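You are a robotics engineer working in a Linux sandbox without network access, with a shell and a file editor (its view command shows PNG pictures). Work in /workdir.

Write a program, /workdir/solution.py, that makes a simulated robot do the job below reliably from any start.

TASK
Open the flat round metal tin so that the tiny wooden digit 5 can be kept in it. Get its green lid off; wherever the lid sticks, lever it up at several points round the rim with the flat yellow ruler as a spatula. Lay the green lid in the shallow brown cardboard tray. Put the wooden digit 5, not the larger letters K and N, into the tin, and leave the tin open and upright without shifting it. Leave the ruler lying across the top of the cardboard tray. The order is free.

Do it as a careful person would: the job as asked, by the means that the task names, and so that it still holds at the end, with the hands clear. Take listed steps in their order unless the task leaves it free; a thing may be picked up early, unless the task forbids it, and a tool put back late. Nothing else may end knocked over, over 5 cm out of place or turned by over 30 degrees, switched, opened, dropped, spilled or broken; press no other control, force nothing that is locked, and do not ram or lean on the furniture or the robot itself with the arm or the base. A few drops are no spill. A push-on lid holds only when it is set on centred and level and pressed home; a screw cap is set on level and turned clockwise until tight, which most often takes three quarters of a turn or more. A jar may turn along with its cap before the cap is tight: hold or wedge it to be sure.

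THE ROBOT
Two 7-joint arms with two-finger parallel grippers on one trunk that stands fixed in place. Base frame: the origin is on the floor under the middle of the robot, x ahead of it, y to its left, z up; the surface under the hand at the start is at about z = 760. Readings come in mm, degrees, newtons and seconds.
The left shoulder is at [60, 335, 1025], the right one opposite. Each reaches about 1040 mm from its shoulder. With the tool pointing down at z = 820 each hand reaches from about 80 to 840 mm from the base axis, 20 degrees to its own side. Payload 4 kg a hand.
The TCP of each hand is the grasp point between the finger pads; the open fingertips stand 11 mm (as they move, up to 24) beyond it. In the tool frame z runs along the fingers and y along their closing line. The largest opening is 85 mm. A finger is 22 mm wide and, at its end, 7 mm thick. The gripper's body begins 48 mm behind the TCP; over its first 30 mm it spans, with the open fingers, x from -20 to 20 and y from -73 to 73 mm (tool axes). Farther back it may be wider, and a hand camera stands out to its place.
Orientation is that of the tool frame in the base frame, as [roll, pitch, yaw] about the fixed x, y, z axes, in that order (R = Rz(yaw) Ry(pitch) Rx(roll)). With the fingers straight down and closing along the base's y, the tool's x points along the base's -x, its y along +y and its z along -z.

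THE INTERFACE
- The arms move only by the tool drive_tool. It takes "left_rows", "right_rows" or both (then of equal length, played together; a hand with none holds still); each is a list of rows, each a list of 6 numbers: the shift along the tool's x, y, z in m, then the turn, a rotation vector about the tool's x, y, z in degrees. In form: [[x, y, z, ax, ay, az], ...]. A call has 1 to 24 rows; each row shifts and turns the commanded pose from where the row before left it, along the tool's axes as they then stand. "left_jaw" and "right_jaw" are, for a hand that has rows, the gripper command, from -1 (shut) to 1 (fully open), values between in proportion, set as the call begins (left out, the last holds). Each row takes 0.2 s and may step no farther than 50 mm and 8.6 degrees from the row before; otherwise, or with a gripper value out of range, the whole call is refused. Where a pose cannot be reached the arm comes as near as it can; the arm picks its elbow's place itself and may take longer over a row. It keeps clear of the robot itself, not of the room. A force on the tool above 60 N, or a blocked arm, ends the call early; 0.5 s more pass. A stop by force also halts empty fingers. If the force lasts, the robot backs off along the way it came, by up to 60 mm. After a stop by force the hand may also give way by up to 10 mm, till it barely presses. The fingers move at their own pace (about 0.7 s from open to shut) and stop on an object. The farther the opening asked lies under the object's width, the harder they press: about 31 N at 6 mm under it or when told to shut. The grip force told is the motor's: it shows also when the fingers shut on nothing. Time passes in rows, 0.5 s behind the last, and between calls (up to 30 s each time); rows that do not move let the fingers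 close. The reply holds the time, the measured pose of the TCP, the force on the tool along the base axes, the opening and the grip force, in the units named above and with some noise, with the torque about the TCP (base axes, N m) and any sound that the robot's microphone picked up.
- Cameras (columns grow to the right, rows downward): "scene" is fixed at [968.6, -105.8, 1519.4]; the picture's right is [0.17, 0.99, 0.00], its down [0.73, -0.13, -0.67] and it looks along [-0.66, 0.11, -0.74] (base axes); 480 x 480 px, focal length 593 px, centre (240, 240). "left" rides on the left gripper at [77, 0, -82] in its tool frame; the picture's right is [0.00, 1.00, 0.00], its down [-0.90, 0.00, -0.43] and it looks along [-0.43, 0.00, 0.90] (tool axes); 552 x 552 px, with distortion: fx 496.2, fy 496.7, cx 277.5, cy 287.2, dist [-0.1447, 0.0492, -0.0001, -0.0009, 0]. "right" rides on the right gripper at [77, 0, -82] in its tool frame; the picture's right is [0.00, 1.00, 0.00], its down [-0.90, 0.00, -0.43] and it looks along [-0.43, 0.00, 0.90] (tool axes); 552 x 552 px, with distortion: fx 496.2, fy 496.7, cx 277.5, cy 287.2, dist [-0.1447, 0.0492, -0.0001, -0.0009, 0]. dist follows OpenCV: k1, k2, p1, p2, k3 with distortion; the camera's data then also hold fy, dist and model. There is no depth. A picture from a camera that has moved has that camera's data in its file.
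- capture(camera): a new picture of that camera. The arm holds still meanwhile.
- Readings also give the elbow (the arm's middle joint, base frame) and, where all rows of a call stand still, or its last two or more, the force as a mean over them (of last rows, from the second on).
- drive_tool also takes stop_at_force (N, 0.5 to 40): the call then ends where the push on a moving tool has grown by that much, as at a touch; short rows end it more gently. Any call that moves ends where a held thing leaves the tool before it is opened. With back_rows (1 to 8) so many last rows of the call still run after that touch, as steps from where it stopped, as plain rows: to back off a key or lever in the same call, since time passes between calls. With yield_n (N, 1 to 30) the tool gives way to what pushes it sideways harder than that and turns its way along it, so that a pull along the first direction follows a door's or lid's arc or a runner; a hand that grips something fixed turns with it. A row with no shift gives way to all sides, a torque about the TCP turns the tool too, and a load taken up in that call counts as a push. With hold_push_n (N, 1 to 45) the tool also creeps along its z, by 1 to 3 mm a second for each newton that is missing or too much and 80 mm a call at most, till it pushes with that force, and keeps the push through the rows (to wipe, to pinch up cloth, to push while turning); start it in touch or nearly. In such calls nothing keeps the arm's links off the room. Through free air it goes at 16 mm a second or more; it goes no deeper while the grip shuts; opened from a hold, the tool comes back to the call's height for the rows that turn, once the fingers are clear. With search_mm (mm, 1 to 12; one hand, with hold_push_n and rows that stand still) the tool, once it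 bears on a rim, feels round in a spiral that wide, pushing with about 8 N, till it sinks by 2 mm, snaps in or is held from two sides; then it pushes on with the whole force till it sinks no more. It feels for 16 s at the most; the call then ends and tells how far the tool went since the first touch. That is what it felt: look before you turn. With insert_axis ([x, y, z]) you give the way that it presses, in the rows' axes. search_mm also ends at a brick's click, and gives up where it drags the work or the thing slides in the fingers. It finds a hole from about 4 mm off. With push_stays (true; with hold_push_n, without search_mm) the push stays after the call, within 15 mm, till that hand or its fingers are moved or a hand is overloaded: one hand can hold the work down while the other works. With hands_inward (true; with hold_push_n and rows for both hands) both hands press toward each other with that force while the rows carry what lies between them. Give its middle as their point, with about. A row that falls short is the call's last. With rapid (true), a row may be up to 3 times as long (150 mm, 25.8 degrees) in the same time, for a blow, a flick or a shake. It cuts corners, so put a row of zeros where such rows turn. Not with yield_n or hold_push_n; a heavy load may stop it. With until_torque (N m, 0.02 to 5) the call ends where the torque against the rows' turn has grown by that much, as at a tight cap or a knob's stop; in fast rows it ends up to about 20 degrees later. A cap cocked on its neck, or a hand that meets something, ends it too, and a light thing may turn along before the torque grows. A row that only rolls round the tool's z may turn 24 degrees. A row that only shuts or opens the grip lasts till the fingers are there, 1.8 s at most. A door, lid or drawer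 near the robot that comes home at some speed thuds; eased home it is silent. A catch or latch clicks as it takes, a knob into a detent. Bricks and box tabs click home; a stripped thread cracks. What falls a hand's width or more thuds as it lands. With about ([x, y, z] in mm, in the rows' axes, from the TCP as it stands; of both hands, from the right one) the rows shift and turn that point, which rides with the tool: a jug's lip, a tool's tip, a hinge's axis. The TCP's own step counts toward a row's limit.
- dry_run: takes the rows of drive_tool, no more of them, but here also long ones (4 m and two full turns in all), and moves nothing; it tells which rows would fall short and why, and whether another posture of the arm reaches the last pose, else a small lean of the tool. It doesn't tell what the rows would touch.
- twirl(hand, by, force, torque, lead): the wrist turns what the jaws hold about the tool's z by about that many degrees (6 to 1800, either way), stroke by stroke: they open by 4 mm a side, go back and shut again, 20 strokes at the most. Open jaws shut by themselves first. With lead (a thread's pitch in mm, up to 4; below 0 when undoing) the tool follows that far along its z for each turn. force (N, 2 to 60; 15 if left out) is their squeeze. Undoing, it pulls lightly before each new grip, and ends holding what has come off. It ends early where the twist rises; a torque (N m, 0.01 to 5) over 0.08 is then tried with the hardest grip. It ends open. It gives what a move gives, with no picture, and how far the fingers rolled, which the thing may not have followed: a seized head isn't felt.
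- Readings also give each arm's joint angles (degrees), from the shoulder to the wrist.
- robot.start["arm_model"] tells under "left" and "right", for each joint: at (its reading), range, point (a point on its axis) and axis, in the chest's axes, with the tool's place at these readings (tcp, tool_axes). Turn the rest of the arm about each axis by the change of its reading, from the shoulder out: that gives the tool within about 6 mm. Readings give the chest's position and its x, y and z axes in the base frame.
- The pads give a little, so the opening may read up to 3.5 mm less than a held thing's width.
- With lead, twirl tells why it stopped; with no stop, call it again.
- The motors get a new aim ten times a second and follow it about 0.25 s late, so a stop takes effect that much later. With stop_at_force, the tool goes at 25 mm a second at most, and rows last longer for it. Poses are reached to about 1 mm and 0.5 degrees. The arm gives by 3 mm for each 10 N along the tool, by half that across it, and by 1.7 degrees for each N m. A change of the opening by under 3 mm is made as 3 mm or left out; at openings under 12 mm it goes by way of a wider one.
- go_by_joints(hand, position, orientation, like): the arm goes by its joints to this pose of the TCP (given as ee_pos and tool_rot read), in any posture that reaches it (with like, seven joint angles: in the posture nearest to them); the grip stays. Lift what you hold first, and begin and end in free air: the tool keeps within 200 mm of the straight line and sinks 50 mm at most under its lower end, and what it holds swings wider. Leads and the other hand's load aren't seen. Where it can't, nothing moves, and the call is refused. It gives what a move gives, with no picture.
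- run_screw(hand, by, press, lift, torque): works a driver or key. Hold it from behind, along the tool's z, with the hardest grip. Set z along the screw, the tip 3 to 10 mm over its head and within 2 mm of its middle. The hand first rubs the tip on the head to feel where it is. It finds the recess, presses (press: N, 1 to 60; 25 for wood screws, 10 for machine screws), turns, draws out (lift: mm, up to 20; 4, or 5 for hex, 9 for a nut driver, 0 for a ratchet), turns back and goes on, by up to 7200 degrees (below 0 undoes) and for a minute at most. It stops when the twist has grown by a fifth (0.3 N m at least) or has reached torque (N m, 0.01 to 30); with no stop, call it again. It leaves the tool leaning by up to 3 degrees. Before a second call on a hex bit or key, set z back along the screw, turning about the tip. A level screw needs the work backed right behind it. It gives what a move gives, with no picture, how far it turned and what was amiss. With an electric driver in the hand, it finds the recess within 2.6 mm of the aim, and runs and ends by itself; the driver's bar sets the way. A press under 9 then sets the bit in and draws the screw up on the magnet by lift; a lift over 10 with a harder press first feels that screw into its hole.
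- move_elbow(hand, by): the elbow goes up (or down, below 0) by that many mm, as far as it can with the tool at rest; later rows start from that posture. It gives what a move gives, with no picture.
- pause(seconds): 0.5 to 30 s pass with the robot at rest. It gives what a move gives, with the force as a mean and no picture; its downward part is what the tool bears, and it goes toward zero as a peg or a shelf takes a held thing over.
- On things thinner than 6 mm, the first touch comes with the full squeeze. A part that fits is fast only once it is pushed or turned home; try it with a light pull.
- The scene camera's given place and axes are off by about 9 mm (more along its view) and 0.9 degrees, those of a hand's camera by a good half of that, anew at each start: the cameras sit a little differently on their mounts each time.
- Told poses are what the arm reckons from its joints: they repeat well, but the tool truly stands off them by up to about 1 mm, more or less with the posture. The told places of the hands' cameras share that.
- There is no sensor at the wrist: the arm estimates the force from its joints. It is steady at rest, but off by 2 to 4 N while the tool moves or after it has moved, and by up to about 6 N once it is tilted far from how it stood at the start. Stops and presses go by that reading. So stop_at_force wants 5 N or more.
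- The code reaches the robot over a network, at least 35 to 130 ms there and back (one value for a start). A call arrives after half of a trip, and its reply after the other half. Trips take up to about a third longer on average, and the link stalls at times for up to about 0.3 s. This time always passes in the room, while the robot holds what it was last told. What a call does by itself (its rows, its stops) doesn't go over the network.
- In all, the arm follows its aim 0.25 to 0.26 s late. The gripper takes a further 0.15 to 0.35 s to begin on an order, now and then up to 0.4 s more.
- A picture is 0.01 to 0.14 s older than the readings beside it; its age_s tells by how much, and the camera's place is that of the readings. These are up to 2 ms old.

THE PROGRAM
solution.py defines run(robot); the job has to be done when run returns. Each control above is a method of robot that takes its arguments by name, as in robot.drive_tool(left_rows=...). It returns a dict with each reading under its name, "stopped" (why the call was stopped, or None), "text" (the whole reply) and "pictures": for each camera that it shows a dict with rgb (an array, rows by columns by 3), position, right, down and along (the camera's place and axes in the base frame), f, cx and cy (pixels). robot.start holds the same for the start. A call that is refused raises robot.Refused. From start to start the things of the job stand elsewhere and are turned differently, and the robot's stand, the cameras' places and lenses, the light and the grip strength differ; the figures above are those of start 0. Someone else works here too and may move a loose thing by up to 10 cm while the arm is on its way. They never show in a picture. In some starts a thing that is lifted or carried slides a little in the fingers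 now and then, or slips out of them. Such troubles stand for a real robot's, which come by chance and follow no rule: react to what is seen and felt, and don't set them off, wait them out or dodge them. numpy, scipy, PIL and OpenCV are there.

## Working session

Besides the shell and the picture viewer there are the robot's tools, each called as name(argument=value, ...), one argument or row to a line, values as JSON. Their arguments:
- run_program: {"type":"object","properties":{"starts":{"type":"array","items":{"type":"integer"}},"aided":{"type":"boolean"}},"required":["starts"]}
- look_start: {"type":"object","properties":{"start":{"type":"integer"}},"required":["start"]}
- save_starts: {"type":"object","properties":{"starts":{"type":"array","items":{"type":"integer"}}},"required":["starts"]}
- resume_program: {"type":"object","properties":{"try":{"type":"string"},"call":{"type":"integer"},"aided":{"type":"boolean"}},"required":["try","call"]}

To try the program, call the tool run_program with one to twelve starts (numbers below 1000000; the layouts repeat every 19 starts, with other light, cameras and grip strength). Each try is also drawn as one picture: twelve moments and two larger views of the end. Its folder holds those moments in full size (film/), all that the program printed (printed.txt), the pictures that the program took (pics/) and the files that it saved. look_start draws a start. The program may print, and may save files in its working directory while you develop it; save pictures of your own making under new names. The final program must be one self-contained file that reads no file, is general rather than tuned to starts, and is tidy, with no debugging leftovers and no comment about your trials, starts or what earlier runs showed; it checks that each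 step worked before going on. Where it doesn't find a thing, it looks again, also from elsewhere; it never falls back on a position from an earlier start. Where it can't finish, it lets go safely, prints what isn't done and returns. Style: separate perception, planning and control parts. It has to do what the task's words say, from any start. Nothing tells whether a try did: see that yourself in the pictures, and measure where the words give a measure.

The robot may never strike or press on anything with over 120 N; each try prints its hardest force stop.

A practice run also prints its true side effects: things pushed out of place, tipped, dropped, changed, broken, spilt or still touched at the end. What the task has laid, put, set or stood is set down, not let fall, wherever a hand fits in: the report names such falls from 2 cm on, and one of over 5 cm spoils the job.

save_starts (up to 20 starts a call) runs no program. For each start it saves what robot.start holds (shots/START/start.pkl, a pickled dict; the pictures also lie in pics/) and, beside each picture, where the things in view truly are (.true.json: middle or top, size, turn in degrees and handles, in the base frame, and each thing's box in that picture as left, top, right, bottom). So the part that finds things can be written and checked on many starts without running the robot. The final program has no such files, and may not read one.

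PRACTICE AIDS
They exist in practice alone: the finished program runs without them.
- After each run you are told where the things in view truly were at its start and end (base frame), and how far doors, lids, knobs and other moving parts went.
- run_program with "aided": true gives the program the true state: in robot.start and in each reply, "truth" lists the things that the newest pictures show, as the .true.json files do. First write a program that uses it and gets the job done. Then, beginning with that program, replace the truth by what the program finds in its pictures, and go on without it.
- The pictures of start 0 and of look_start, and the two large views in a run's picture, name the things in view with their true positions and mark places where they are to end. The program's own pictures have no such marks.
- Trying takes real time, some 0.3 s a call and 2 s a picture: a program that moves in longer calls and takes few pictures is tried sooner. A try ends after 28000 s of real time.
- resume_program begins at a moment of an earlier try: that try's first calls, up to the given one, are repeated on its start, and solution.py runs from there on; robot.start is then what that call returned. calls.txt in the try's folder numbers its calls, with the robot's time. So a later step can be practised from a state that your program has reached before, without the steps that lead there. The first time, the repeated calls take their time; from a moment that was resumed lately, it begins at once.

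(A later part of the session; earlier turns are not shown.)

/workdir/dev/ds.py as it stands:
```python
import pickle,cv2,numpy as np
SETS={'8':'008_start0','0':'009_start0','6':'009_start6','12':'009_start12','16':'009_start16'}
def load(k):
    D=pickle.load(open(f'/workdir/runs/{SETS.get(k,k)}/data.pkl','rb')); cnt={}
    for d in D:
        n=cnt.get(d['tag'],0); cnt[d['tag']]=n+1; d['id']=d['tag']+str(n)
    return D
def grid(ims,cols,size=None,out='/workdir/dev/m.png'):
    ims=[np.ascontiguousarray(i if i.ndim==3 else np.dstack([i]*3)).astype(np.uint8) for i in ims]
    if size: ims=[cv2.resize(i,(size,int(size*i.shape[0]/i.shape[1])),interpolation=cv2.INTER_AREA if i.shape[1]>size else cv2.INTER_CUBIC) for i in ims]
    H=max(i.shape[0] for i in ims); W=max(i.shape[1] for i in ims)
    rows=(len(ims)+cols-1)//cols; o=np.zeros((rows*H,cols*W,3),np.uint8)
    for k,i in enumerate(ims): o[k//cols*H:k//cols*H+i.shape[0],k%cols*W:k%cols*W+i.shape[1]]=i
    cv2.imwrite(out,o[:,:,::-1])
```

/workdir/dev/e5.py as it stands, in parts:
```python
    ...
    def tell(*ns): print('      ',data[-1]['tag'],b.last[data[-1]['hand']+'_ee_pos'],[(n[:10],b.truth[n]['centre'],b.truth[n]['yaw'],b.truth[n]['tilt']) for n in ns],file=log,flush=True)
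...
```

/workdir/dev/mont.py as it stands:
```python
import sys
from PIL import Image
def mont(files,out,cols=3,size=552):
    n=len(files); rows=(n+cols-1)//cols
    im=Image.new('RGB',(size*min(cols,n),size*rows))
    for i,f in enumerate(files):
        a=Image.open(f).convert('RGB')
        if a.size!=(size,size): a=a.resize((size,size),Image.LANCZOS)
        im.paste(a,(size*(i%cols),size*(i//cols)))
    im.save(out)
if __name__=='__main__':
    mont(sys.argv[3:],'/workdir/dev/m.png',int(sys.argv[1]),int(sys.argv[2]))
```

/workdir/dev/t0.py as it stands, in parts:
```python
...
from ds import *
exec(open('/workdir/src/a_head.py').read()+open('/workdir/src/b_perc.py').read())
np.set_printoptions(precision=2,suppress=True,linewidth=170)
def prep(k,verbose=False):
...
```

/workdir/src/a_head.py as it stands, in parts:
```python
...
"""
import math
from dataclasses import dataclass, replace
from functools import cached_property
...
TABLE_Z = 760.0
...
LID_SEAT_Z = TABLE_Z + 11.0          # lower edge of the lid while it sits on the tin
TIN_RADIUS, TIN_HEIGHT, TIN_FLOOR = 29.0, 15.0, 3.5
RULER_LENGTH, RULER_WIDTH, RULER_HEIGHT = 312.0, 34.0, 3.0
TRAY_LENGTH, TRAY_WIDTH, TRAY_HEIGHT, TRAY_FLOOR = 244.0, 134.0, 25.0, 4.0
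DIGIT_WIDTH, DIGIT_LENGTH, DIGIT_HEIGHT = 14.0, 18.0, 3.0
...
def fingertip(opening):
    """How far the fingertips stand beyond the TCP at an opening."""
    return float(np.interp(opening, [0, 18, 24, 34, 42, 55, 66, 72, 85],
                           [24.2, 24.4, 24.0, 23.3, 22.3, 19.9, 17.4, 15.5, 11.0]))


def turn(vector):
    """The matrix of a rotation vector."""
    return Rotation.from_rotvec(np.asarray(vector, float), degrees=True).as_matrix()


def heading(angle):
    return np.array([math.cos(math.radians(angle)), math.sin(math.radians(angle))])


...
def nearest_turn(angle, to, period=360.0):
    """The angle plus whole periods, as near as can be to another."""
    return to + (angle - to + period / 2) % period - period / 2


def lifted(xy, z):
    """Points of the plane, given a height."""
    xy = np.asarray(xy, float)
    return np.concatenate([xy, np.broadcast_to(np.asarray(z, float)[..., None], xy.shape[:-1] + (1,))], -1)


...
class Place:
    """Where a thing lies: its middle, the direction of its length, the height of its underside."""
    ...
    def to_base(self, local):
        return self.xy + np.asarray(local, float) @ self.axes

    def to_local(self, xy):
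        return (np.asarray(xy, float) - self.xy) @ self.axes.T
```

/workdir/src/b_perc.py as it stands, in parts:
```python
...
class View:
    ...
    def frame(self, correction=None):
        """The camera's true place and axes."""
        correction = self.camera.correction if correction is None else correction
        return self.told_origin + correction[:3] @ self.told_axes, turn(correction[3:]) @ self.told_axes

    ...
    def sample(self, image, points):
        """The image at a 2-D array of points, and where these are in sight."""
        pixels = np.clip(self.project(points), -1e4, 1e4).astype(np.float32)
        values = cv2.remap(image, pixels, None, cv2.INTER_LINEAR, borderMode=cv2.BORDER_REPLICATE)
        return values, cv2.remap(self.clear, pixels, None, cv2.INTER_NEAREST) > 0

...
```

View /workdir/dev/m.png

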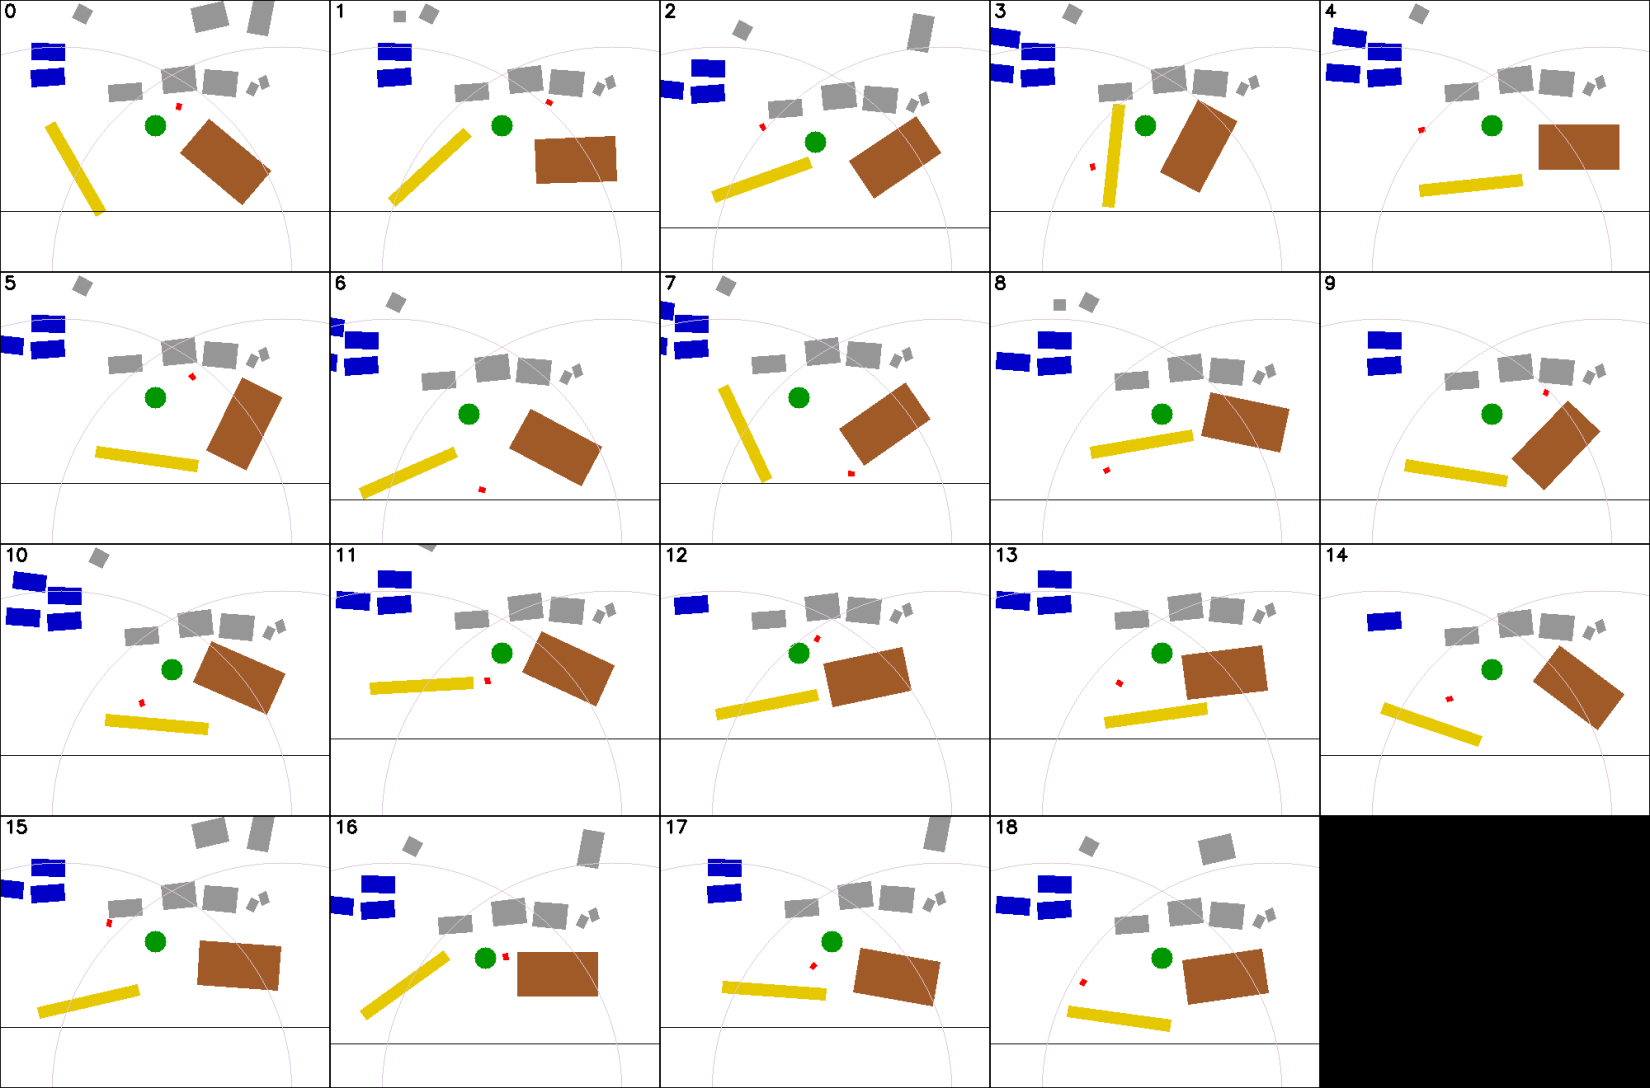

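```bash
cd /workdir; cat > dev/t1.py <<'E'
exec(open('/workdir/dev/t0.py').read().split("if __name__")[0])
ims=[]
# side view (x-z plane at y=y0): paint each picture's column onto the plane, edges cross at the true corner
for k in ['0','12']:
    D=prep(k)
    for d in D:
        if d['id'] in('survey0','calib10','rulerovertray0','tin0','digit0'):
            v=d['view']; o=v.frame()[0]; y0=o[1]
            xs=np.arange(-50,350,1.); zs=np.arange(950,550,-1.)
            X,Z=np.meshgrid(xs,zs); im,seen=v.sample(v.rgb,np.stack([X,0*X+y0,Z],-1)); im=255*(im/255)**0.5; im[~seen]=(0,0,80)
            im[::50]=255; im[:,::50]=255
            if seen.mean()>0.2: ims.append(im); print(k,d['id'],o)
grid(ims,4)
E
python3 dev/t1.py; python3 -c "
import pickle
s=pickle.load(open('/workdir/shots/0/start.pkl','rb')); print(s.keys()); print(s['arm_model'].keys()); print(s['arm_model']['left'])"; cp dev/m.png dev/m0.png; python3 dev/mont.py 2 700 shots/6/pics/000_scene.png shots/12/pics/000_scene.png
```

```text
0 survey0 [ 463.67  180.88 1130.26]
0 calib10 [ 531.35    9.63 1002.94]
0 rulerovertray0 [267.97 -46.38 896.04]
0 tin0 [398.9   89.17 995.45]
0 digit0 [400.69  88.36 995.67]
12 survey0 [ 462.62  182.22 1142.44]
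12 calib10 [ 589.05   58.36 1012.72]
12 tin0 [ 527.83  146.74 1062.24]
dict_keys(['stopped', 'text', 't', 'left_ee_pos', 'left_tool_rot', 'left_ft_force', 'left_ft_torque', 'left_width', 'left_grasp_force', 'left_joint angles', 'left_elbow', 'right_ee_pos', 'right_tool_rot', 'right_ft_force', 'right_ft_torque', 'right_width', 'right_grasp_force', 'right_joint angles', 'right_elbow', 'chest position', 'chest axes', 'pictures', 'arm_model'])
dict_keys(['left', 'right'])
{'at': [-4.27, 28.1, -36.06, 79.13, 16.47, 77.94, 148.01], 'range': [[-175.0, 175.0], [-126.0, 126.0], [-175.0, 175.0], [2.0, 145.0], [-175.0, 175.0], [-117.0, 117.0], [-175.0, 175.0]], 'point': [[60.0, 330.0, -128.4], [59.6, 335.4, 0.0], [158.0, 349.1, 185.6], [253.9, 351.1, 372.9], [423.9, 237.8, 331.4], [511.8, 182.8, 309.4], [511.8, 182.6, 141.9]], 'axis': [[0.0, 0.0, -1.0], [-0.0744, 0.9972, 0.0], [0.4697, 0.0351, 0.8821], [0.4576, 0.8448, -0.2773], [0.83, -0.5177, -0.2077], [0.5292, 0.8485, 0.0001], [0.001, -0.0006, -1.0]], 'slides': [False, False, False, False, False, False, False], 'tcp': [512.0, 182.5, -0.1], 'tool_axes': [[-1.0, -0.0007, -0.001], [-0.0007, 1.0, -0.0006], [0.001, -0.0006, -1.0]]}
```

View /workdir/dev/m0.png

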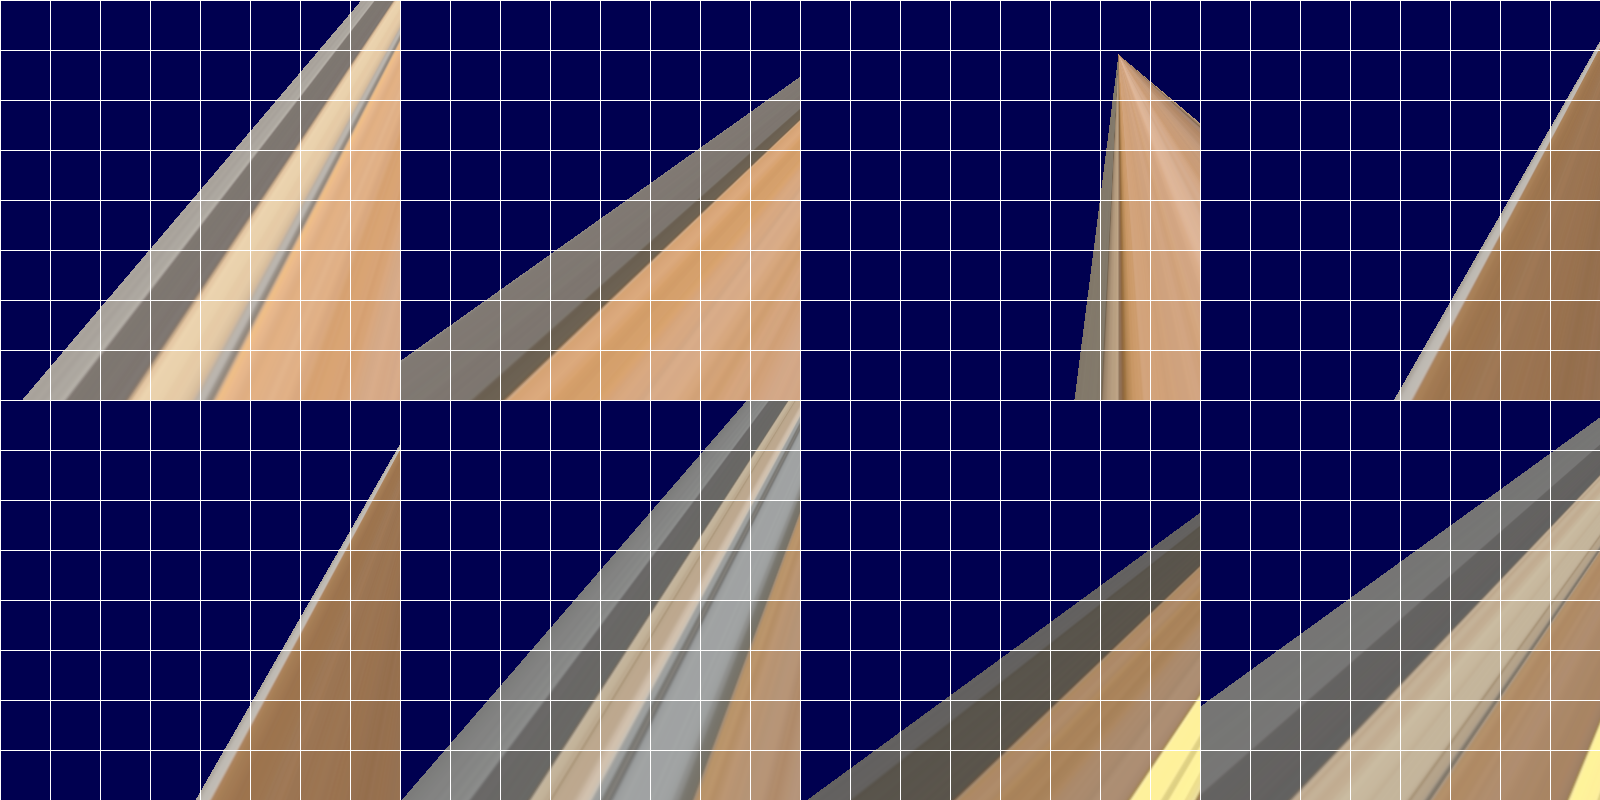

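View /workdir/dev/m.png

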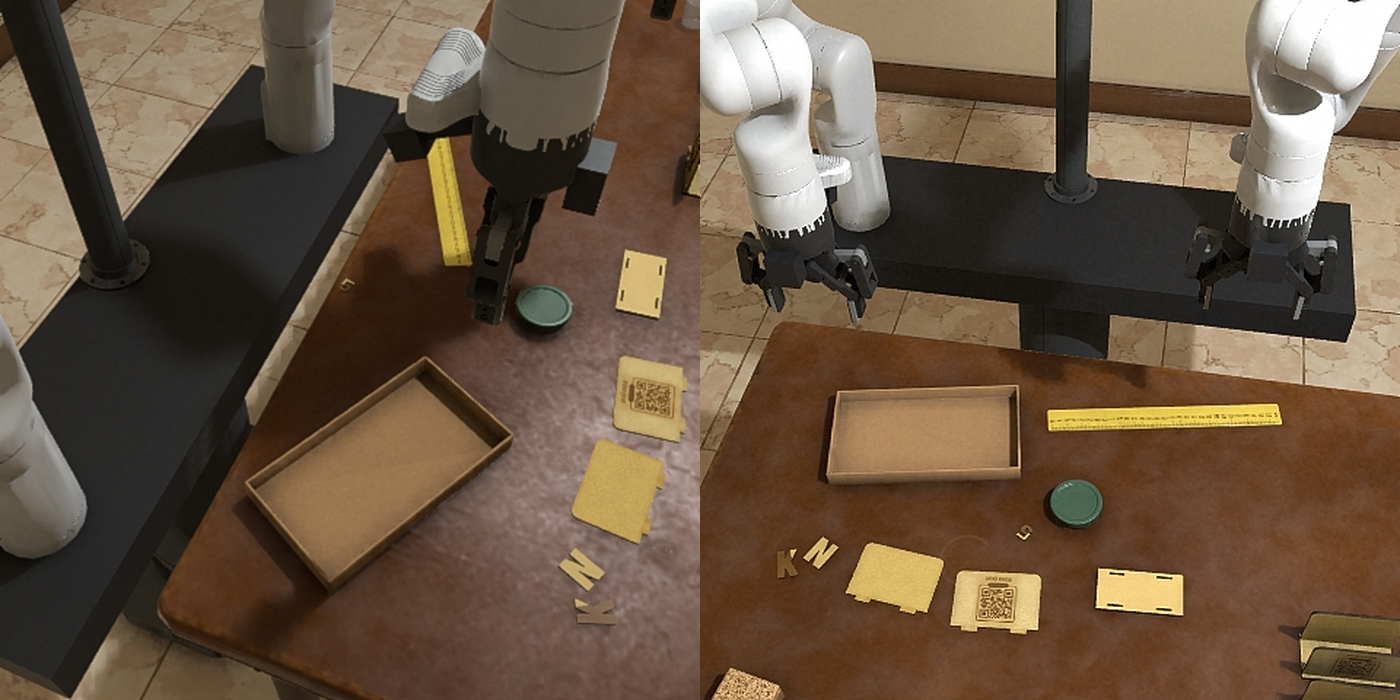

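```bash
cd /workdir; cat > src/b_perc.py <<'E'


# ======================================================================================
# Perception
# ======================================================================================

WORK_MIDDLE, WORK_HALF = np.array([440.0, 20.0]), (340.0, 560.0)     # the part of the table in reach


def ramp(values, low, high):
    return np.clip((values - low) / (high - low), 0.0, 1.0).astype(np.float32)


def picture_axes(picture):
    return np.array([picture[key] for key in ("right", "down", "along")], float)


class Camera:
    """A hand camera: what has been learnt about its mount and its colours."""

    def __init__(self, picture, tcp, tool):
        self.tool_to_camera = picture_axes(picture) @ tool
        self.offset = tool.T @ (np.array(picture["position"], float) - tcp)
        self.correction = np.zeros(6)    # shift and turn of the true camera, in its told axes
        self.table_tint = 0.38


class View:
    """One picture of a hand camera, with the geometry and the colour cues to measure in it."""

    def __init__(self, picture, camera, tcp, opening):
        self.camera, self.tcp, self.opening = camera, tcp, opening
        self.tool = picture_axes(picture).T @ camera.tool_to_camera
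        self.rgb = cv2.GaussianBlur(np.asarray(picture["rgb"], np.float32), (0, 0), 0.7)
        self.focal = np.array([picture["f"], picture.get("fy", picture["f"])], float)
        self.centre = np.array([picture["cx"], picture["cy"]], float)
        self.dist = np.array(picture.get("dist", np.zeros(5)), float)

    def from_hand(self):
        """The same picture as if the hand stood upright at the origin, to measure what it holds."""
        view = copy.copy(self)
        view.tcp, view.tool = np.zeros(3), tool_axes(0.0)
        return view

    def frame(self, correction=None):
        """The camera's true place and axes."""
        correction = self.camera.correction if correction is None else correction
        axes = self.camera.tool_to_camera @ self.tool.T
        return self.tcp + self.tool @ self.camera.offset + correction[:3] @ axes, turn(correction[3:]) @ axes

    def project(self, points):
        origin, axes = self.frame()
        local = (points - origin) @ axes.T
        ray = local[..., :2] / np.maximum(local[..., 2:], 1e-3)
        x, y = ray[..., 0], ray[..., 1]
        k1, k2, p1, p2, k3 = self.dist
        r2 = np.minimum(x * x + y * y, 1.2)
        gain = 1 + r2 * (k1 + r2 * (k2 + r2 * k3))
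        bent = np.stack([x * (gain + 2 * p1 * y) + p2 * (r2 + 2 * x * x),
                         y * (gain + 2 * p2 * x) + p1 * (r2 + 2 * y * y)], -1)
        far = np.abs(ray).max(-1, keepdims=True) > 2.0
        return np.clip(np.where(far, ray, bent) * self.focal + self.centre, -5e3, 5e3)

    def sample(self, cue, points):
        """A cue at a 2-D array of points (0 where it cannot be read), and where it can be read."""
        pixels = self.project(points).astype(np.float32)
        values = cv2.remap(getattr(self, cue), pixels, None, cv2.INTER_LINEAR)
        seen = (cv2.remap(self.clear, pixels, None, cv2.INTER_NEAREST) > 0) & np.isfinite(values)
        return np.where(seen, values, 0.0).astype(np.float32), seen

    @cached_property
    def clear(self):
        """The pixels that the hand's own fingers do not cover."""
        mask = np.zeros(self.rgb.shape[:2], np.uint8)
        mask[2:-2, 2:-2] = 1
        slack = 1.0 if self.camera.correction.any() else 6.0
        inner, tip = self.opening / 2 - slack, fingertip(self.opening)
        blocks = [(11 + slack, inner, inner + 10 + 2 * slack, tip - 38, tip + slack),
                  (16 + slack, inner + 4, inner + 30 + 2 * slack, -48, tip - 32 + slack)]
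        for side in (-1, 1):
            for half, y0, y1, z0, z1 in blocks:
                corners = np.array([[x, side * y, z] for x in (-half, half) for y in (y0, y1) for z in (z0, z1)])
                pixels = self.project(self.tcp + corners @ self.tool.T)
                cv2.fillConvexPoly(mask, cv2.convexHull(pixels.astype(np.int32)), 0)
        return mask

    @cached_property
    def yellowness(self):
        """Hue from red to yellow, less the table's: alike in shadow and sheen, unknown in white glare."""
        red, green, blue = np.moveaxis(self.rgb, -1, 0)
        tint = self.camera.table_tint
        excess = (green - blue + 8 * tint) / (np.maximum(red - blue, 0) + 8) - tint
        return np.where((red > 248) & (blue > 200), np.nan, excess).astype(np.float32)

    @cached_property
    def greenness(self):
        red, green = self.rgb[..., 0], self.rgb[..., 1]
        return (green - red) / (green + red + 20)

    @cached_property
    def saturation(self):
        return ramp((self.rgb[..., 0] - self.rgb[..., 2]) / (self.rgb[..., 0] + 10), 0.0, 0.6)

    @cached_property
    def green(self):
        return ramp(self.greenness, 0.04, 0.10)

    @cached_property
    def not_red(self):
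        return ramp(self.greenness, -0.10, 0.08)

    @cached_property
    def metal(self):
        not_sheen = ramp(np.nan_to_num(self.yellowness, nan=1.0), -0.07, 0.01)
        return ramp(self.greenness, -0.17, -0.10) * not_sheen * (1 - self.green) * ramp(-self.saturation, -0.9, -0.7)

    @cached_property
    def yellow(self):
        return ramp(self.yellowness, 0.17, 0.33) * (1 - self.green) * ramp(self.saturation, 0.15, 0.3)

    @cached_property
    def tan(self):
        """Cardboard, wood and all else that is less red than the table."""
        return ramp(self.yellowness, 0.03, 0.13)

    @cached_property
    def wood(self):
        return ramp(self.yellowness, 0.0, 0.35)


def learn_table_tint(views):
    """The table's hue: the most common one in a camera's first wide views."""
    tints = []
    for view in views:
        red, green, blue = view.rgb[(view.clear > 0) & (view.rgb[..., 0] < 250)].T
        coloured = red - blue > 25
        tints.append((green - blue)[coloured] / (red - blue)[coloured])
    tints = np.concatenate(tints)
    return float(np.median(tints[tints < 0.5]))


def grid_of(half, step):
    xs, ys = (np.arange(-int(extent / step), int(extent / step) + 1) * step for extent in half)
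    return np.stack(np.meshgrid(xs, ys, indexing="ij"), -1)


def evidence(views, cue, points):
    """How the views vote on a cue at some points: from -1 (off) to 1 (on), 0 where none can tell."""
    votes, voters = 0.0, 0
    for view in views:
        values, seen = view.sample(cue, points)
        votes, voters = votes + (2 * values - 1) * seen, voters + seen
    return (votes / np.maximum(voters, 1)).astype(np.float32)


def search(views, cue, prism, z, step, count=1, border=(4.0, 14.0)):
    """The places where a shape is most nearly filled by a cue and surrounded by none, best first."""
    grid = WORK_MIDDLE + grid_of(WORK_HALF, step)
    votes = evidence(views, cue, lifted(grid, z + prism.top))
    window = grid_of([np.linalg.norm(prism.points, axis=1).max() + border[1]] * 2, step)
    yaws = [0] if prism.radius else range(0, 180, 3)
    scores = []
    for yaw in yaws:
        gap = prism.gap(Place(np.zeros(2), yaw), window)
        inside, around = gap < 0, (gap > border[0]) & (gap < border[1])
        kernel = (inside / inside.sum() - around / around.sum()) / 2
        scores.append(cv2.filter2D(votes, -1, kernel, borderType=cv2.BORDER_CONSTANT))
    best, turns, places = np.max(scores, 0), np.argmax(scores, 0), []
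    while len(places) < count and best.max() > 0.4:
        peak = np.unravel_index(best.argmax(), best.shape)
        places.append(Place(grid[peak], float(yaws[turns[peak]]), z))
        best[np.linalg.norm(grid - grid[peak], axis=-1) < 20] = 0
    return places


def find_edges(view, cue, points, normals, reach):
    """Search along each normal for the step down in a cue: offsets, where found, where in sight."""
    half, window = 24, 7
    steps = np.arange(-half - window, half + window + 1) * reach / half
    values, seen = view.sample(cue, points[:, None] + steps[:, None] * normals[:, None])
    sums = np.cumsum(np.pad(values, ((0, 0), (1, 0))), 1)
    means = (sums[:, window:] - sums[:, :-window]) / window
    drop = means[:, :-window - 1] - means[:, window + 1:]
    rows, best = np.arange(len(points)), drop[:, 1:-1].argmax(1) + 1
    before, peak, after = drop[rows, best - 1], drop[rows, best], drop[rows, best + 1]
    fine = np.clip((after - before) / np.maximum(2 * (2 * peak - before - after), 1e-6), -1, 1)
    in_sight = seen.all(1)
    return (best + fine - half) * reach / half, in_sight & (peak > 0.35), in_sight


@dataclass(frozen=True)
class Fit:
    place: Place
    agreeing: np.ndarray     # for each point of the outline: its edge was seen where it should be
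    in_sight: np.ndarray

    def holds(self, share, of_outline):
        """Enough of the outline was in sight, and enough of that showed the edge."""
        return self.in_sight.mean() >= of_outline and self.agreeing.sum() >= share * self.in_sight.sum()


def fit_outline(views, cue, prism, guess, reaches, tolerance, free_height=False):
    """Slide and turn an outline onto the edges of a cue, searching over ever shorter reaches."""
    place = guess
    stiffness = np.diag([0.05, 0.05, 1e6 if prism.radius else 0.05, 0.02 if free_height else 1e6])
    for reach in reaches:
        measured = []
        for view in views:
            eye = view.frame()[0]
            points, normals = prism.silhouette(place, eye)
            arm = points[:, :2] - place.xy
            swing = np.radians(arm[:, 0] * normals[:, 1] - arm[:, 1] * normals[:, 0])
            rise = ((points - eye) * normals).sum(1) / (eye[2] - points[:, 2])
            slopes = np.column_stack([normals[:, :2], swing, rise])
            measured.append((slopes, *find_edges(view, cue, points, normals, reach)))
        slopes, offsets, found, in_sight = map(np.array, zip(*measured))
        step = np.zeros(4)
        for scale in reach / np.array([1, 1, 2, 2, 4, 4, 6, 6]):
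            weighted = slopes[found].T / (1 + ((offsets - slopes @ step)[found] / scale) ** 2) ** 2
            step = np.linalg.solve(weighted @ slopes[found] + stiffness, weighted @ offsets[found])
        place = Place(place.xy + step[:2], place.yaw + step[2], place.z + step[3])
    agreeing = found & (np.abs(offsets - slopes @ step) < tolerance)
    return Fit(place, agreeing.any(0), in_sight.any(0))


def calibrate(views, lid):
    """Correct a camera's mount so that its views of the closed tin agree; the lid's place, or None."""
    camera = views[0].camera
    before = camera.correction

    def misfits(unknown):
        errors = []
        for view, rays, heights in sightings:
            origin, axes = view.frame(unknown[:6])
            rays = rays @ axes
            xy = origin[:2] + rays[:, :2] * ((heights - origin[2]) / rays[:, 2])[:, None]
            errors.append(np.linalg.norm(xy - unknown[6:8], axis=1) - LID.radius - unknown[8])
        return errors

    def residuals(unknown):
        return np.concatenate(misfits(unknown) + [unknown[:3] / 20, unknown[3:6] / 2, unknown[8:]])

    for _ in range(3):
        sightings = []
        for view in views:
            fit = fit_outline([view], "not_red", LID, lid, (20, 12, 6, 5), 3.0)
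            if fit.holds(0.5, 0.6):
                origin, axes = view.frame()
                points, normals = LID.silhouette(fit.place, origin)
                offsets, found, _ = find_edges(view, "not_red", points, normals, 4.0)
                edge = (points + offsets[:, None] * normals)[found]
                sightings.append((view, (edge - origin) @ axes.T, edge[:, 2]))
        if len(sightings) < len(views) - 1:
            break
        solution = least_squares(residuals, np.r_[camera.correction, lid.xy, 0], loss="soft_l1", f_scale=0.3).x
        camera.correction, lid = solution[:6], replace(lid, xy=solution[6:8])
        #DEV
        calibrate.info = (solution.round(2), [round(float(np.median(np.abs(e))), 2) for e in misfits(solution)])
        #END
    else:
        if max(np.median(np.abs(errors)) for errors in misfits(solution)) < 0.9:
            return lid
    camera.correction = before
    return None


def find_lid(views, z):
    """The green lid with its lower edge at a height, or None."""
    for guess in search(views, "green", LID, z, 3.0, count=2):
        for view in views:
            fit = fit_outline([view], "not_red", LID, guess, (14, 8, 5, 5), 3.0)
            if fit.holds(0.6, 0.5):
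                return fit.place
    return None


def track_lid(view, guess):
    """The lid, exactly, from a close view of a part of it near where it should be, or None."""
    fit = fit_outline([view], "not_red", LID, guess, (8, 4, 2.5, 2.5), 0.8)
    return fit.place if fit.holds(0.7, 0.25) else None


def find_open_tin(views, guess=None):
    """The bare metal of the open tin, near a guess or anywhere, or None."""
    for start in [guess] if guess else search(views, "metal", TIN_MOUTH, TABLE_Z, 3.0, count=3):
        fit = fit_outline(views, "metal", TIN_MOUTH, start, (10, 6, 4, 4), 1.5)
        inside = evidence(views, "metal", lifted(fit.place.xy + grid_of((19, 19), 2.0), TABLE_Z + TIN_HEIGHT))
        if fit.holds(0.55, 0.4) and inside.sum() > 0.2 * np.abs(inside).sum():
            return fit.place
    return None


def find_tray(views):
    for guess in search(views, "tan", TRAY, TABLE_Z, 4.0, count=2, border=(8.0, 24.0)):
        fit = fit_outline(views, "tan", TRAY, guess, (20, 12, 8, 8), 4.0)
        if fit.holds(0.6, 0.6):
            return fit.place
    return None


def track_ruler(views, guess, reaches=(6, 4, 3), tolerance=1.0, free_height=False):
    """The ruler near a guess, or None; with neither end in sight it is not moved along itself."""
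    fit = fit_outline(views, "yellow", RULER, guess, reaches, tolerance, free_height)
    return fit.place if fit.holds(0.7, 0.1) else None


def find_ruler(views, z=TABLE_Z):
    """The ruler with at least one of its ends in sight, or None."""
    ends = np.abs(RULER.normals[:, 0]) > 0.5
    for guess in search(views, "yellow", RULER, z, 3.0, count=2):
        fit = fit_outline(views, "yellow", RULER, guess, (14, 10, 6, 6), 3.0)
        if fit.holds(0.65, 0.3) and fit.agreeing[ends].sum() >= 8:
            return fit.place
    return None


def find_ruler_tip(view, expected):
    """The middle of the top edge of the held ruler's near end, in the upright hand's axes, or None."""
    view = view.from_hand()
    guess = Place(expected[:2] + [RULER_END.length / 2, 0], 0.0, expected[2] - RULER_HEIGHT)
    fit = fit_outline([view], "yellow", RULER_END, guess, (14, 8, 4, 2.5, 2.5), 0.7, free_height=True)
    if not fit.holds(0.7, 0.5) or fit.agreeing[RULER_END.normals[:, 0] < -0.5].mean() < 0.5:
        return None
    return lifted(fit.place.to_base([-RULER_END.length / 2, 0]), fit.place.z + RULER_HEIGHT)


def glyph_five(local):
    """The digit's face in its own axes; the bar and the stem are of lighter wood than the bowl."""
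    x, y = local[..., 0], local[..., 1]
    bar = (x > -7) & (y < 9.2) & (((x < 6.3) & (y > 5.5)) | ((x < -3.3) & (y > -2.0)))
    radius = np.hypot(x, y + 2.5)
    bowl = (radius > 2.6) & (radius < 6.9) & ~((x < 0) & (y > -3.4) & (y < -2.0))
    return np.maximum(bar, 0.6 * bowl).astype(np.float32)


def match_digit(view, cue, guess, reach, step):
    """The best match of the digit, either face up, within a reach of a guess: (score, place)."""
    grid, window = guess.xy + grid_of([reach + 15] * 2, step), grid_of((15, 15), step)
    values, seen = view.sample(cue, lifted(grid, guess.z + DIGIT_HEIGHT))
    if seen.mean() < 0.5:
        return 0.0, guess
    values = cv2.GaussianBlur(np.where(seen, values, np.median(values[seen])), (0, 0), 0.6 / step)
    values += np.random.default_rng(0).normal(0, 0.02, values.shape).astype(np.float32)

    def match(yaw, face):
        template = glyph_five(Place(np.zeros(2), yaw).to_local(window) * [face, 1])
        scores = cv2.matchTemplate(values, cv2.GaussianBlur(template, (0, 0), 0.8 / step), cv2.TM_CCOEFF_NORMED)
        peak = np.array(np.unravel_index(scores.argmax(), scores.shape))
        return float(scores.max()), yaw, face, tuple(peak + len(window) // 2)

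    _, rough, face, _ = max(match(yaw, face) for yaw in range(0, 360, 10) for face in (1, -1))
    score, yaw, _, peak = max(match(rough + extra, face) for extra in range(-6, 7, 2))
    return score, Place(grid[peak], float(yaw), guess.z)


def find_digit(views, z=TABLE_Z):
    """The digit 5 among the small wooden things in sight, or None."""
    matches = [match_digit(view, "wood", guess, 7.0, 0.6) for view in views
               for guess in search([view], "tan", DIGIT, z, 1.5, count=6, border=(5.0, 11.0))]
    score, place = max(matches, key=lambda match: match[0], default=(0.0, None))
    #DEV
    find_digit.info = sorted([(round(s, 2), p.xy.round().tolist()) for s, p in matches], reverse=True)[:6]
    #END
    return place if score > 0.8 else None
E
python3 - <<'E'
s=open('/workdir/src/a_head.py').read()
s=s.replace("import math\n","import copy\nimport math\n")
s=s.replace('''def heading(angle):''','''def tool_axes(yaw, tilt=0.0):
    """The hand with its fingers down and its camera on the side away from the yaw; a tilt swings
    the fingertips toward the camera's side."""
    return turn([0, 0, yaw]) @ np.diag([-1.0, 1.0, -1.0]) @ turn([0, tilt, 0])


def heading(angle):''')
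s+='''

class Prism:
    """An upright disc or box: points of its outline with their outward normals, and two heights."""

    def __init__(self, top, bottom=0.0, radius=0.0, length=0.0, width=0.0, spacing=3.0):
        self.top, self.bottom, self.radius, self.length, self.width = top, bottom, radius, length, width
        if radius:
            self.normals = np.array([heading(angle) for angle in range(0, 360, 3)])
            self.points = radius * self.normals
            return
        points, normals = [], []
        for normal in np.array([[1.0, 0.0], [-1.0, 0.0], [0.0, 1.0], [0.0, -1.0]]):
            depth, span = (length, width) if normal[0] else (width, length)
            for along in np.linspace(4 - span / 2, span / 2 - 4, max(14, int(span / spacing))):
                points.append(normal * depth / 2 + normal[::-1] * along)
                normals.append(normal)
        self.points, self.normals = np.array(points), np.array(normals)

    def gap(self, place, xy):
        """How far points of the plane lie outside the outline; below 0 inside it."""
        local = np.abs(place.to_local(xy))
        if self.radius:
            return np.linalg.norm(local, axis=-1) - self.radius
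        beyond = local - [self.length / 2, self.width / 2]
        return np.linalg.norm(np.maximum(beyond, 0), axis=-1) + np.minimum(beyond.max(-1), 0)

    def silhouette(self, place, eye):
        """Points and normals of the outline against the background, as seen from a point."""
        xy, normals = place.to_base(self.points), self.normals @ place.axes
        side_shows = ((eye[:2] - xy) * normals).sum(1) > 0
        return lifted(xy, place.z + np.where(side_shows, self.bottom, self.top)), lifted(normals, 0.0)


LID = Prism(7.5, bottom=1.5, radius=32.0)     # its green part, above the bare bead of its edge
TIN_MOUTH = Prism(TIN_HEIGHT, bottom=TIN_HEIGHT, radius=TIN_RADIUS)
TRAY = Prism(TRAY_HEIGHT, length=TRAY_LENGTH, width=TRAY_WIDTH, spacing=4.0)
RULER = Prism(RULER_HEIGHT, length=RULER_LENGTH, width=RULER_WIDTH)
RULER_END = Prism(RULER_HEIGHT, length=30.0, width=RULER_WIDTH)
DIGIT = Prism(DIGIT_HEIGHT, radius=8.0)
'''
open('/workdir/src/a_head.py','w').write(s)
E
cat > dev/t1.py <<'E'
exec(open('/workdir/dev/t0.py').read().split("if __name__")[0])
import time
def err(p,t,per=180):
    if p is None: return 'None'
    P=Place(np.array(t['centre'][:2]),t['yaw'])
    return '%s %.1f'%(P.to_local(p.xy).round(1),nearest_turn(p.yaw-t['yaw'],0,per))
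for k in ['0','6','12','16']:
    D=prep(k); K={}
    for d in D[:6]: K.update(d['truth'])
    S=[d['view'] for d in D if d['tag'] in('start','survey')]
    t=time.time()
    print(k,'lid',err(find_lid(S,LID_SEAT_Z),K['tin lid']),'| tray',err(find_tray(S),K['box lid']),'| ruler',err(find_ruler(S),K['ruler']),'| digit',err(find_digit(S),K['wooden digit five'],360),find_digit.info,round(time.time()-t,1))
    for d in D:
        v=d['view'];T=d['truth']
        if d['tag'] in('ruler','rulerdown') and 'ruler' in T:
            r=find_ruler([v]); t=T['ruler']
            print('    ',d['id'],err(r,t),'track',err(track_ruler([v],Place(np.array(t['centre'][:2])+[1,1],t['yaw']+.5)),t),end=';')
    print()
    for d in D:
        v=d['view'];T=d['truth']
        if d['tag'] in('digit','digitdown') and 'wooden digit five' in T:
            t=T['wooden digit five']; s,p=match_digit(v,'wood',Place(np.array(t['centre'][:2])+[2.,1]),8,0.4)
            print('    ',d['id'],round(s,2),err(p,t,360),end=';')
        if d['tag'] in('tray',): print('    ',d['id'],err(find_tray([v]),T['box lid']),end=';')
        if d['tag'] in('lidintray',): print('    ',d['id'],err(find_lid([v],764),T['tin lid']),end=';')
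    print()
    for d in D:
        v=d['view'];T=d['truth']
        if d['id'] in('lid0','lidup240','tin0','digit0','digit1','digitovertin0','digitintin0','digitintin1') and 'needle tin' in T:
            t=T['needle tin']; print('    ',d['id'],err(find_open_tin([v],Place(np.array(t['centre'][:2])+[2.,1])),t)[:-6],err(find_open_tin([v]),t)[:-6],end=';')
    print()
    for d in D:
        v=d['view']
        if d['tag'] in('rulergrip','held','near','low','up','out') and k=='6': print('    ',d['id'],find_ruler_tip(v,np.array([-45.,0,-20.3])),end=';')
    print()
E
python3 dev/t1.py
```

```text
0 lid [ 0.  -0.4] -90.0 | tray [-0.5 -0.1] 0.2 | ruler [ 1.4 -0.1] -0.2 | digit [-1.6  0.2] -3.0 [(0.94, [576.0, -20.0]), (0.94, [576.0, -21.0]), (0.93, [576.0, -21.0]), (0.77, [602.0, 111.0]), (0.73, [577.0, -20.0]), (0.69, [627.0, 20.0])] 3.3
     ruler0 None track [-1.4 -0.2] -0.1;     ruler1 None track [-1.4 -0.3] -0.0;     ruler2 None track [-1.4 -0.3] 0.1;     ruler3 None track [-0.1  0.3] 0.3;     rulerdown0 None track [-0.1  0.1] 0.2;
     tray0 [-0.2 -0.4] 0.1;     lidintray0 [-0.7  0.4] -90.0;     tray1 [-0.2 -0.2] 0.1;     digit0 0.0 [-1.4  1.8] 101.0;     digit1 0.0 [-1.4  1.8] 101.0;     digit2 0.0 [-1.4  1.8] 101.0;     digit3 0.0 [-1.4  1.8] 101.0;     digitdown0 0.0 [-1.4  1.8] 101.0;
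     lid0  ;     lidup240  ;     tin0 [1.  0.9] ;     digit0 [0.9 0.9] ;     digit1 [0.8 1.2] [0.8 1.2];     digitovertin0 [0.7 0.9] [0.7 0.9];     digitintin0 [0.5 0.9] [0.5 0.9];     digitintin1 [0.6 0.8] [0.6 0.8];

6 lid [2.2 0.1] -90.0 | tray [ 0.5 -0.1] -0.5 | ruler [-1.4  0.2] 0.7 | digit [0.3 2.6] -1.0 [(0.93, [240.0, 60.0]), (0.69, [574.0, -49.0]), (0.66, [588.0, -235.0]), (0.66, [467.0, 124.0]), (0.63, [222.0, 306.0]), (0.58, [221.0, -155.0])] 3.5
     ruler0 [-1.3  0.2] 0.6 track [-1.3  0.2] 0.6;     ruler1 [-1.2  0.4] 0.6 track [-1.2  0.4] 0.6;     ruler2 [-1.2  0.5] 0.6 track [-1.2  0.5] 0.5;     ruler3 None track [-1.2  0.3] 0.5;     rulerdown0 None track [-1.2  0.3] 0.6;
     tray0 [-0.2  0.1] -0.5;     lidintray0 [-0.2  0.8] -90.0;     tray1 [0.  0.3] -0.6;     digit0 0.35 [4.3 2.1] -59.0;     digit1 0.46 [9.  4.6] 115.0;     digit2 0.33 [-5.  -2.8] -59.0;     digit3 0.31 [-5.3 -2.9] -59.0;     digitdown0 0.31 [-4.7 -2.3] -59.0;
     lid0  ;     lidup240  ;     tin0 [ 0.3 -0.3] [ 0.3 -0.3];     digit0  ;     digit1  ;     digitovertin0  ;     digitintin0 [ 1.  -0.1] [ 1.  -0.1];     digitintin1 [ 1. -0.] [ 1. -0.];
     rulergrip0 None;     held0 None;     near0 [-43.62  -0.37 -21.74];     low0 [-43.75  -0.33 -21.46];     up0 None;     out0 [-43.67  -0.32 -21.62];     near1 [-40.34  17.15 -37.63];     low1 None;     up1 None;     out1 None;     near2 None;     low2 None;     up2 None;     out2 None;     held1 None;
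12 lid [-0.3  1.2] -90.0 | tray [-0.1  0.1] -0.4 | ruler [-0.2 -0.6] -0.1 | digit [ 0.6 -1.3] -1.0 [(0.94, [612.0, 43.0]), (0.93, [612.0, 43.0]), (0.72, [736.0, -16.0]), (0.64, [689.0, -235.0]), (0.63, [316.0, -84.0]), (0.62, [314.0, -58.0])] 4.2
     ruler0 [-0.4  0.3] -0.1 track [-0.4  0.3] -0.1;     ruler1 [-0.7  0.2] -0.1 track [-0.6  0.2] -0.1;     ruler2 [-0.1  0.4] -0.2 track [-0.1  0.4] -0.2;     ruler3 None track [-0.2  0.4] -0.2;     rulerdown0 None track [-0.1  0.5] -0.2;
     tray0 [0.2 0.2] -0.5;     lidintray0 [-0.6 -0. ] 89.0;     tray1 [0.  0.4] -0.5;     digit0 0.97 [-0.2 -0.1] -1.0;     digit1 0.96 [-0.4  0.3] -1.0;     digit2 0.94 [-0.4  0.3] -1.0;     digit3 0.95 [-0.2  0.8] -1.0;     digitdown0 0.94 [-0.2  0.8] -1.0;
     lidup240  ;     tin0  ;     digit0 [-0.8 -0.4] [-0.8 -0.4];     digit1  ;     digitovertin0 [-0.4 -0.9] [-0.4 -0.9];     digitintin0 [-0.  -0.5] [-0.  -0.5];     digitintin1 [-0.2 -0.1] [-0.2 -0.1];

16 lid [-0.3  1. ] -90.0 | tray [ 0.1 -0.5] 0.0 | ruler [-0.2 -0.8] 0.2 | digit [-0.9 -0.8] 1.0 [(0.93, [472.0, -11.0]), (0.72, [217.0, -415.0]), (0.68, [588.0, -284.0]), (0.68, [584.0, -67.0]), (0.67, [588.0, -284.0]), (0.65, [627.0, 21.0])] 4.2
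     ruler0 [-0.2 -0.3] 0.2 track [-0.2 -0.3] 0.2;     ruler1 [-0.3 -0.5] 0.3 track [-0.3 -0.5] 0.3;     ruler2 None track None;     ruler3 None track [-0.4  0.3] 0.3;     rulerdown0 None track [-0.5  0.1] 0.4;
     tray0 [ 0.5 -0.4] 0.0;     lidintray0 [-0.4 -0.6] -90.0;     tray1 [ 0.5 -0.3] 0.0;     digit0 0.95 [-0.2  0. ] -1.0;     digit1 0.96 [-0.1  0.4] -1.0;     digit2 0.9 [-0.5  0.5] -1.0;     digit3 0.89 [-0.1  0.4] -1.0;     digitdown0 0.88 [-0.2  0. ] -1.0;
     lid0  ;     lidup240  ;     tin0 [0.3 0. ] [0.3 0. ];     digit0 [-0.3  0.3] [-0.3  0.3];     digit1 [-0.4  0. ] [-0.4  0. ];     digitovertin0  ;     digitintin0 [-1.   0.1] [-1.   0.1];     digitintin1 [-0.9  0.2] [-0.9  0.2];
```

```bash
cd /workdir; cat > dev/t1.py <<'E'
exec(open('/workdir/dev/t0.py').read().split("if __name__")[0])
ims=[]
def show(v,cue):
    c=getattr(v,cue); im=np.dstack([np.nan_to_num(c)*255]*3); im[np.isnan(c)]=(255,0,0); im[v.clear==0]=im[v.clear==0]*0.5+(0,0,100); return im
D=prep('0')
for d in D:
    if d['id'] in('ruler0','ruler1','ruler3'): ims+=[d['pic']['rgb'],show(d['view'],'yellow')]
cam=D[0]['view'].camera
for d in load('8'):
    if d['id'] in('near2','low2','low1'): ims+=[d['pic']['rgb'],show(View(d['pic'],cam,d['pose'][0],d['width']),'yellow')]
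D=prep('16')
for d in D:
    if d['id'] in('ruler2',): ims+=[d['pic']['rgb'],show(d['view'],'yellow')]
D=prep('12')
for d in D:
    if d['id'] in('digitintin0',): ims+=[d['pic']['rgb'],show(d['view'],'metal')]
import glob
f=sorted(glob.glob('runs/006_start0/pics/*left.png'))[-1]; im=cv2.imread(f)[:,:,::-1].astype(np.float32)
ims+=[im,255*ramp((im[...,0]-im[...,2])/(im[...,0]+10),0,.6)]
grid(ims,6,270)
E
python3 dev/t1.py
```

```text
(no output)
```

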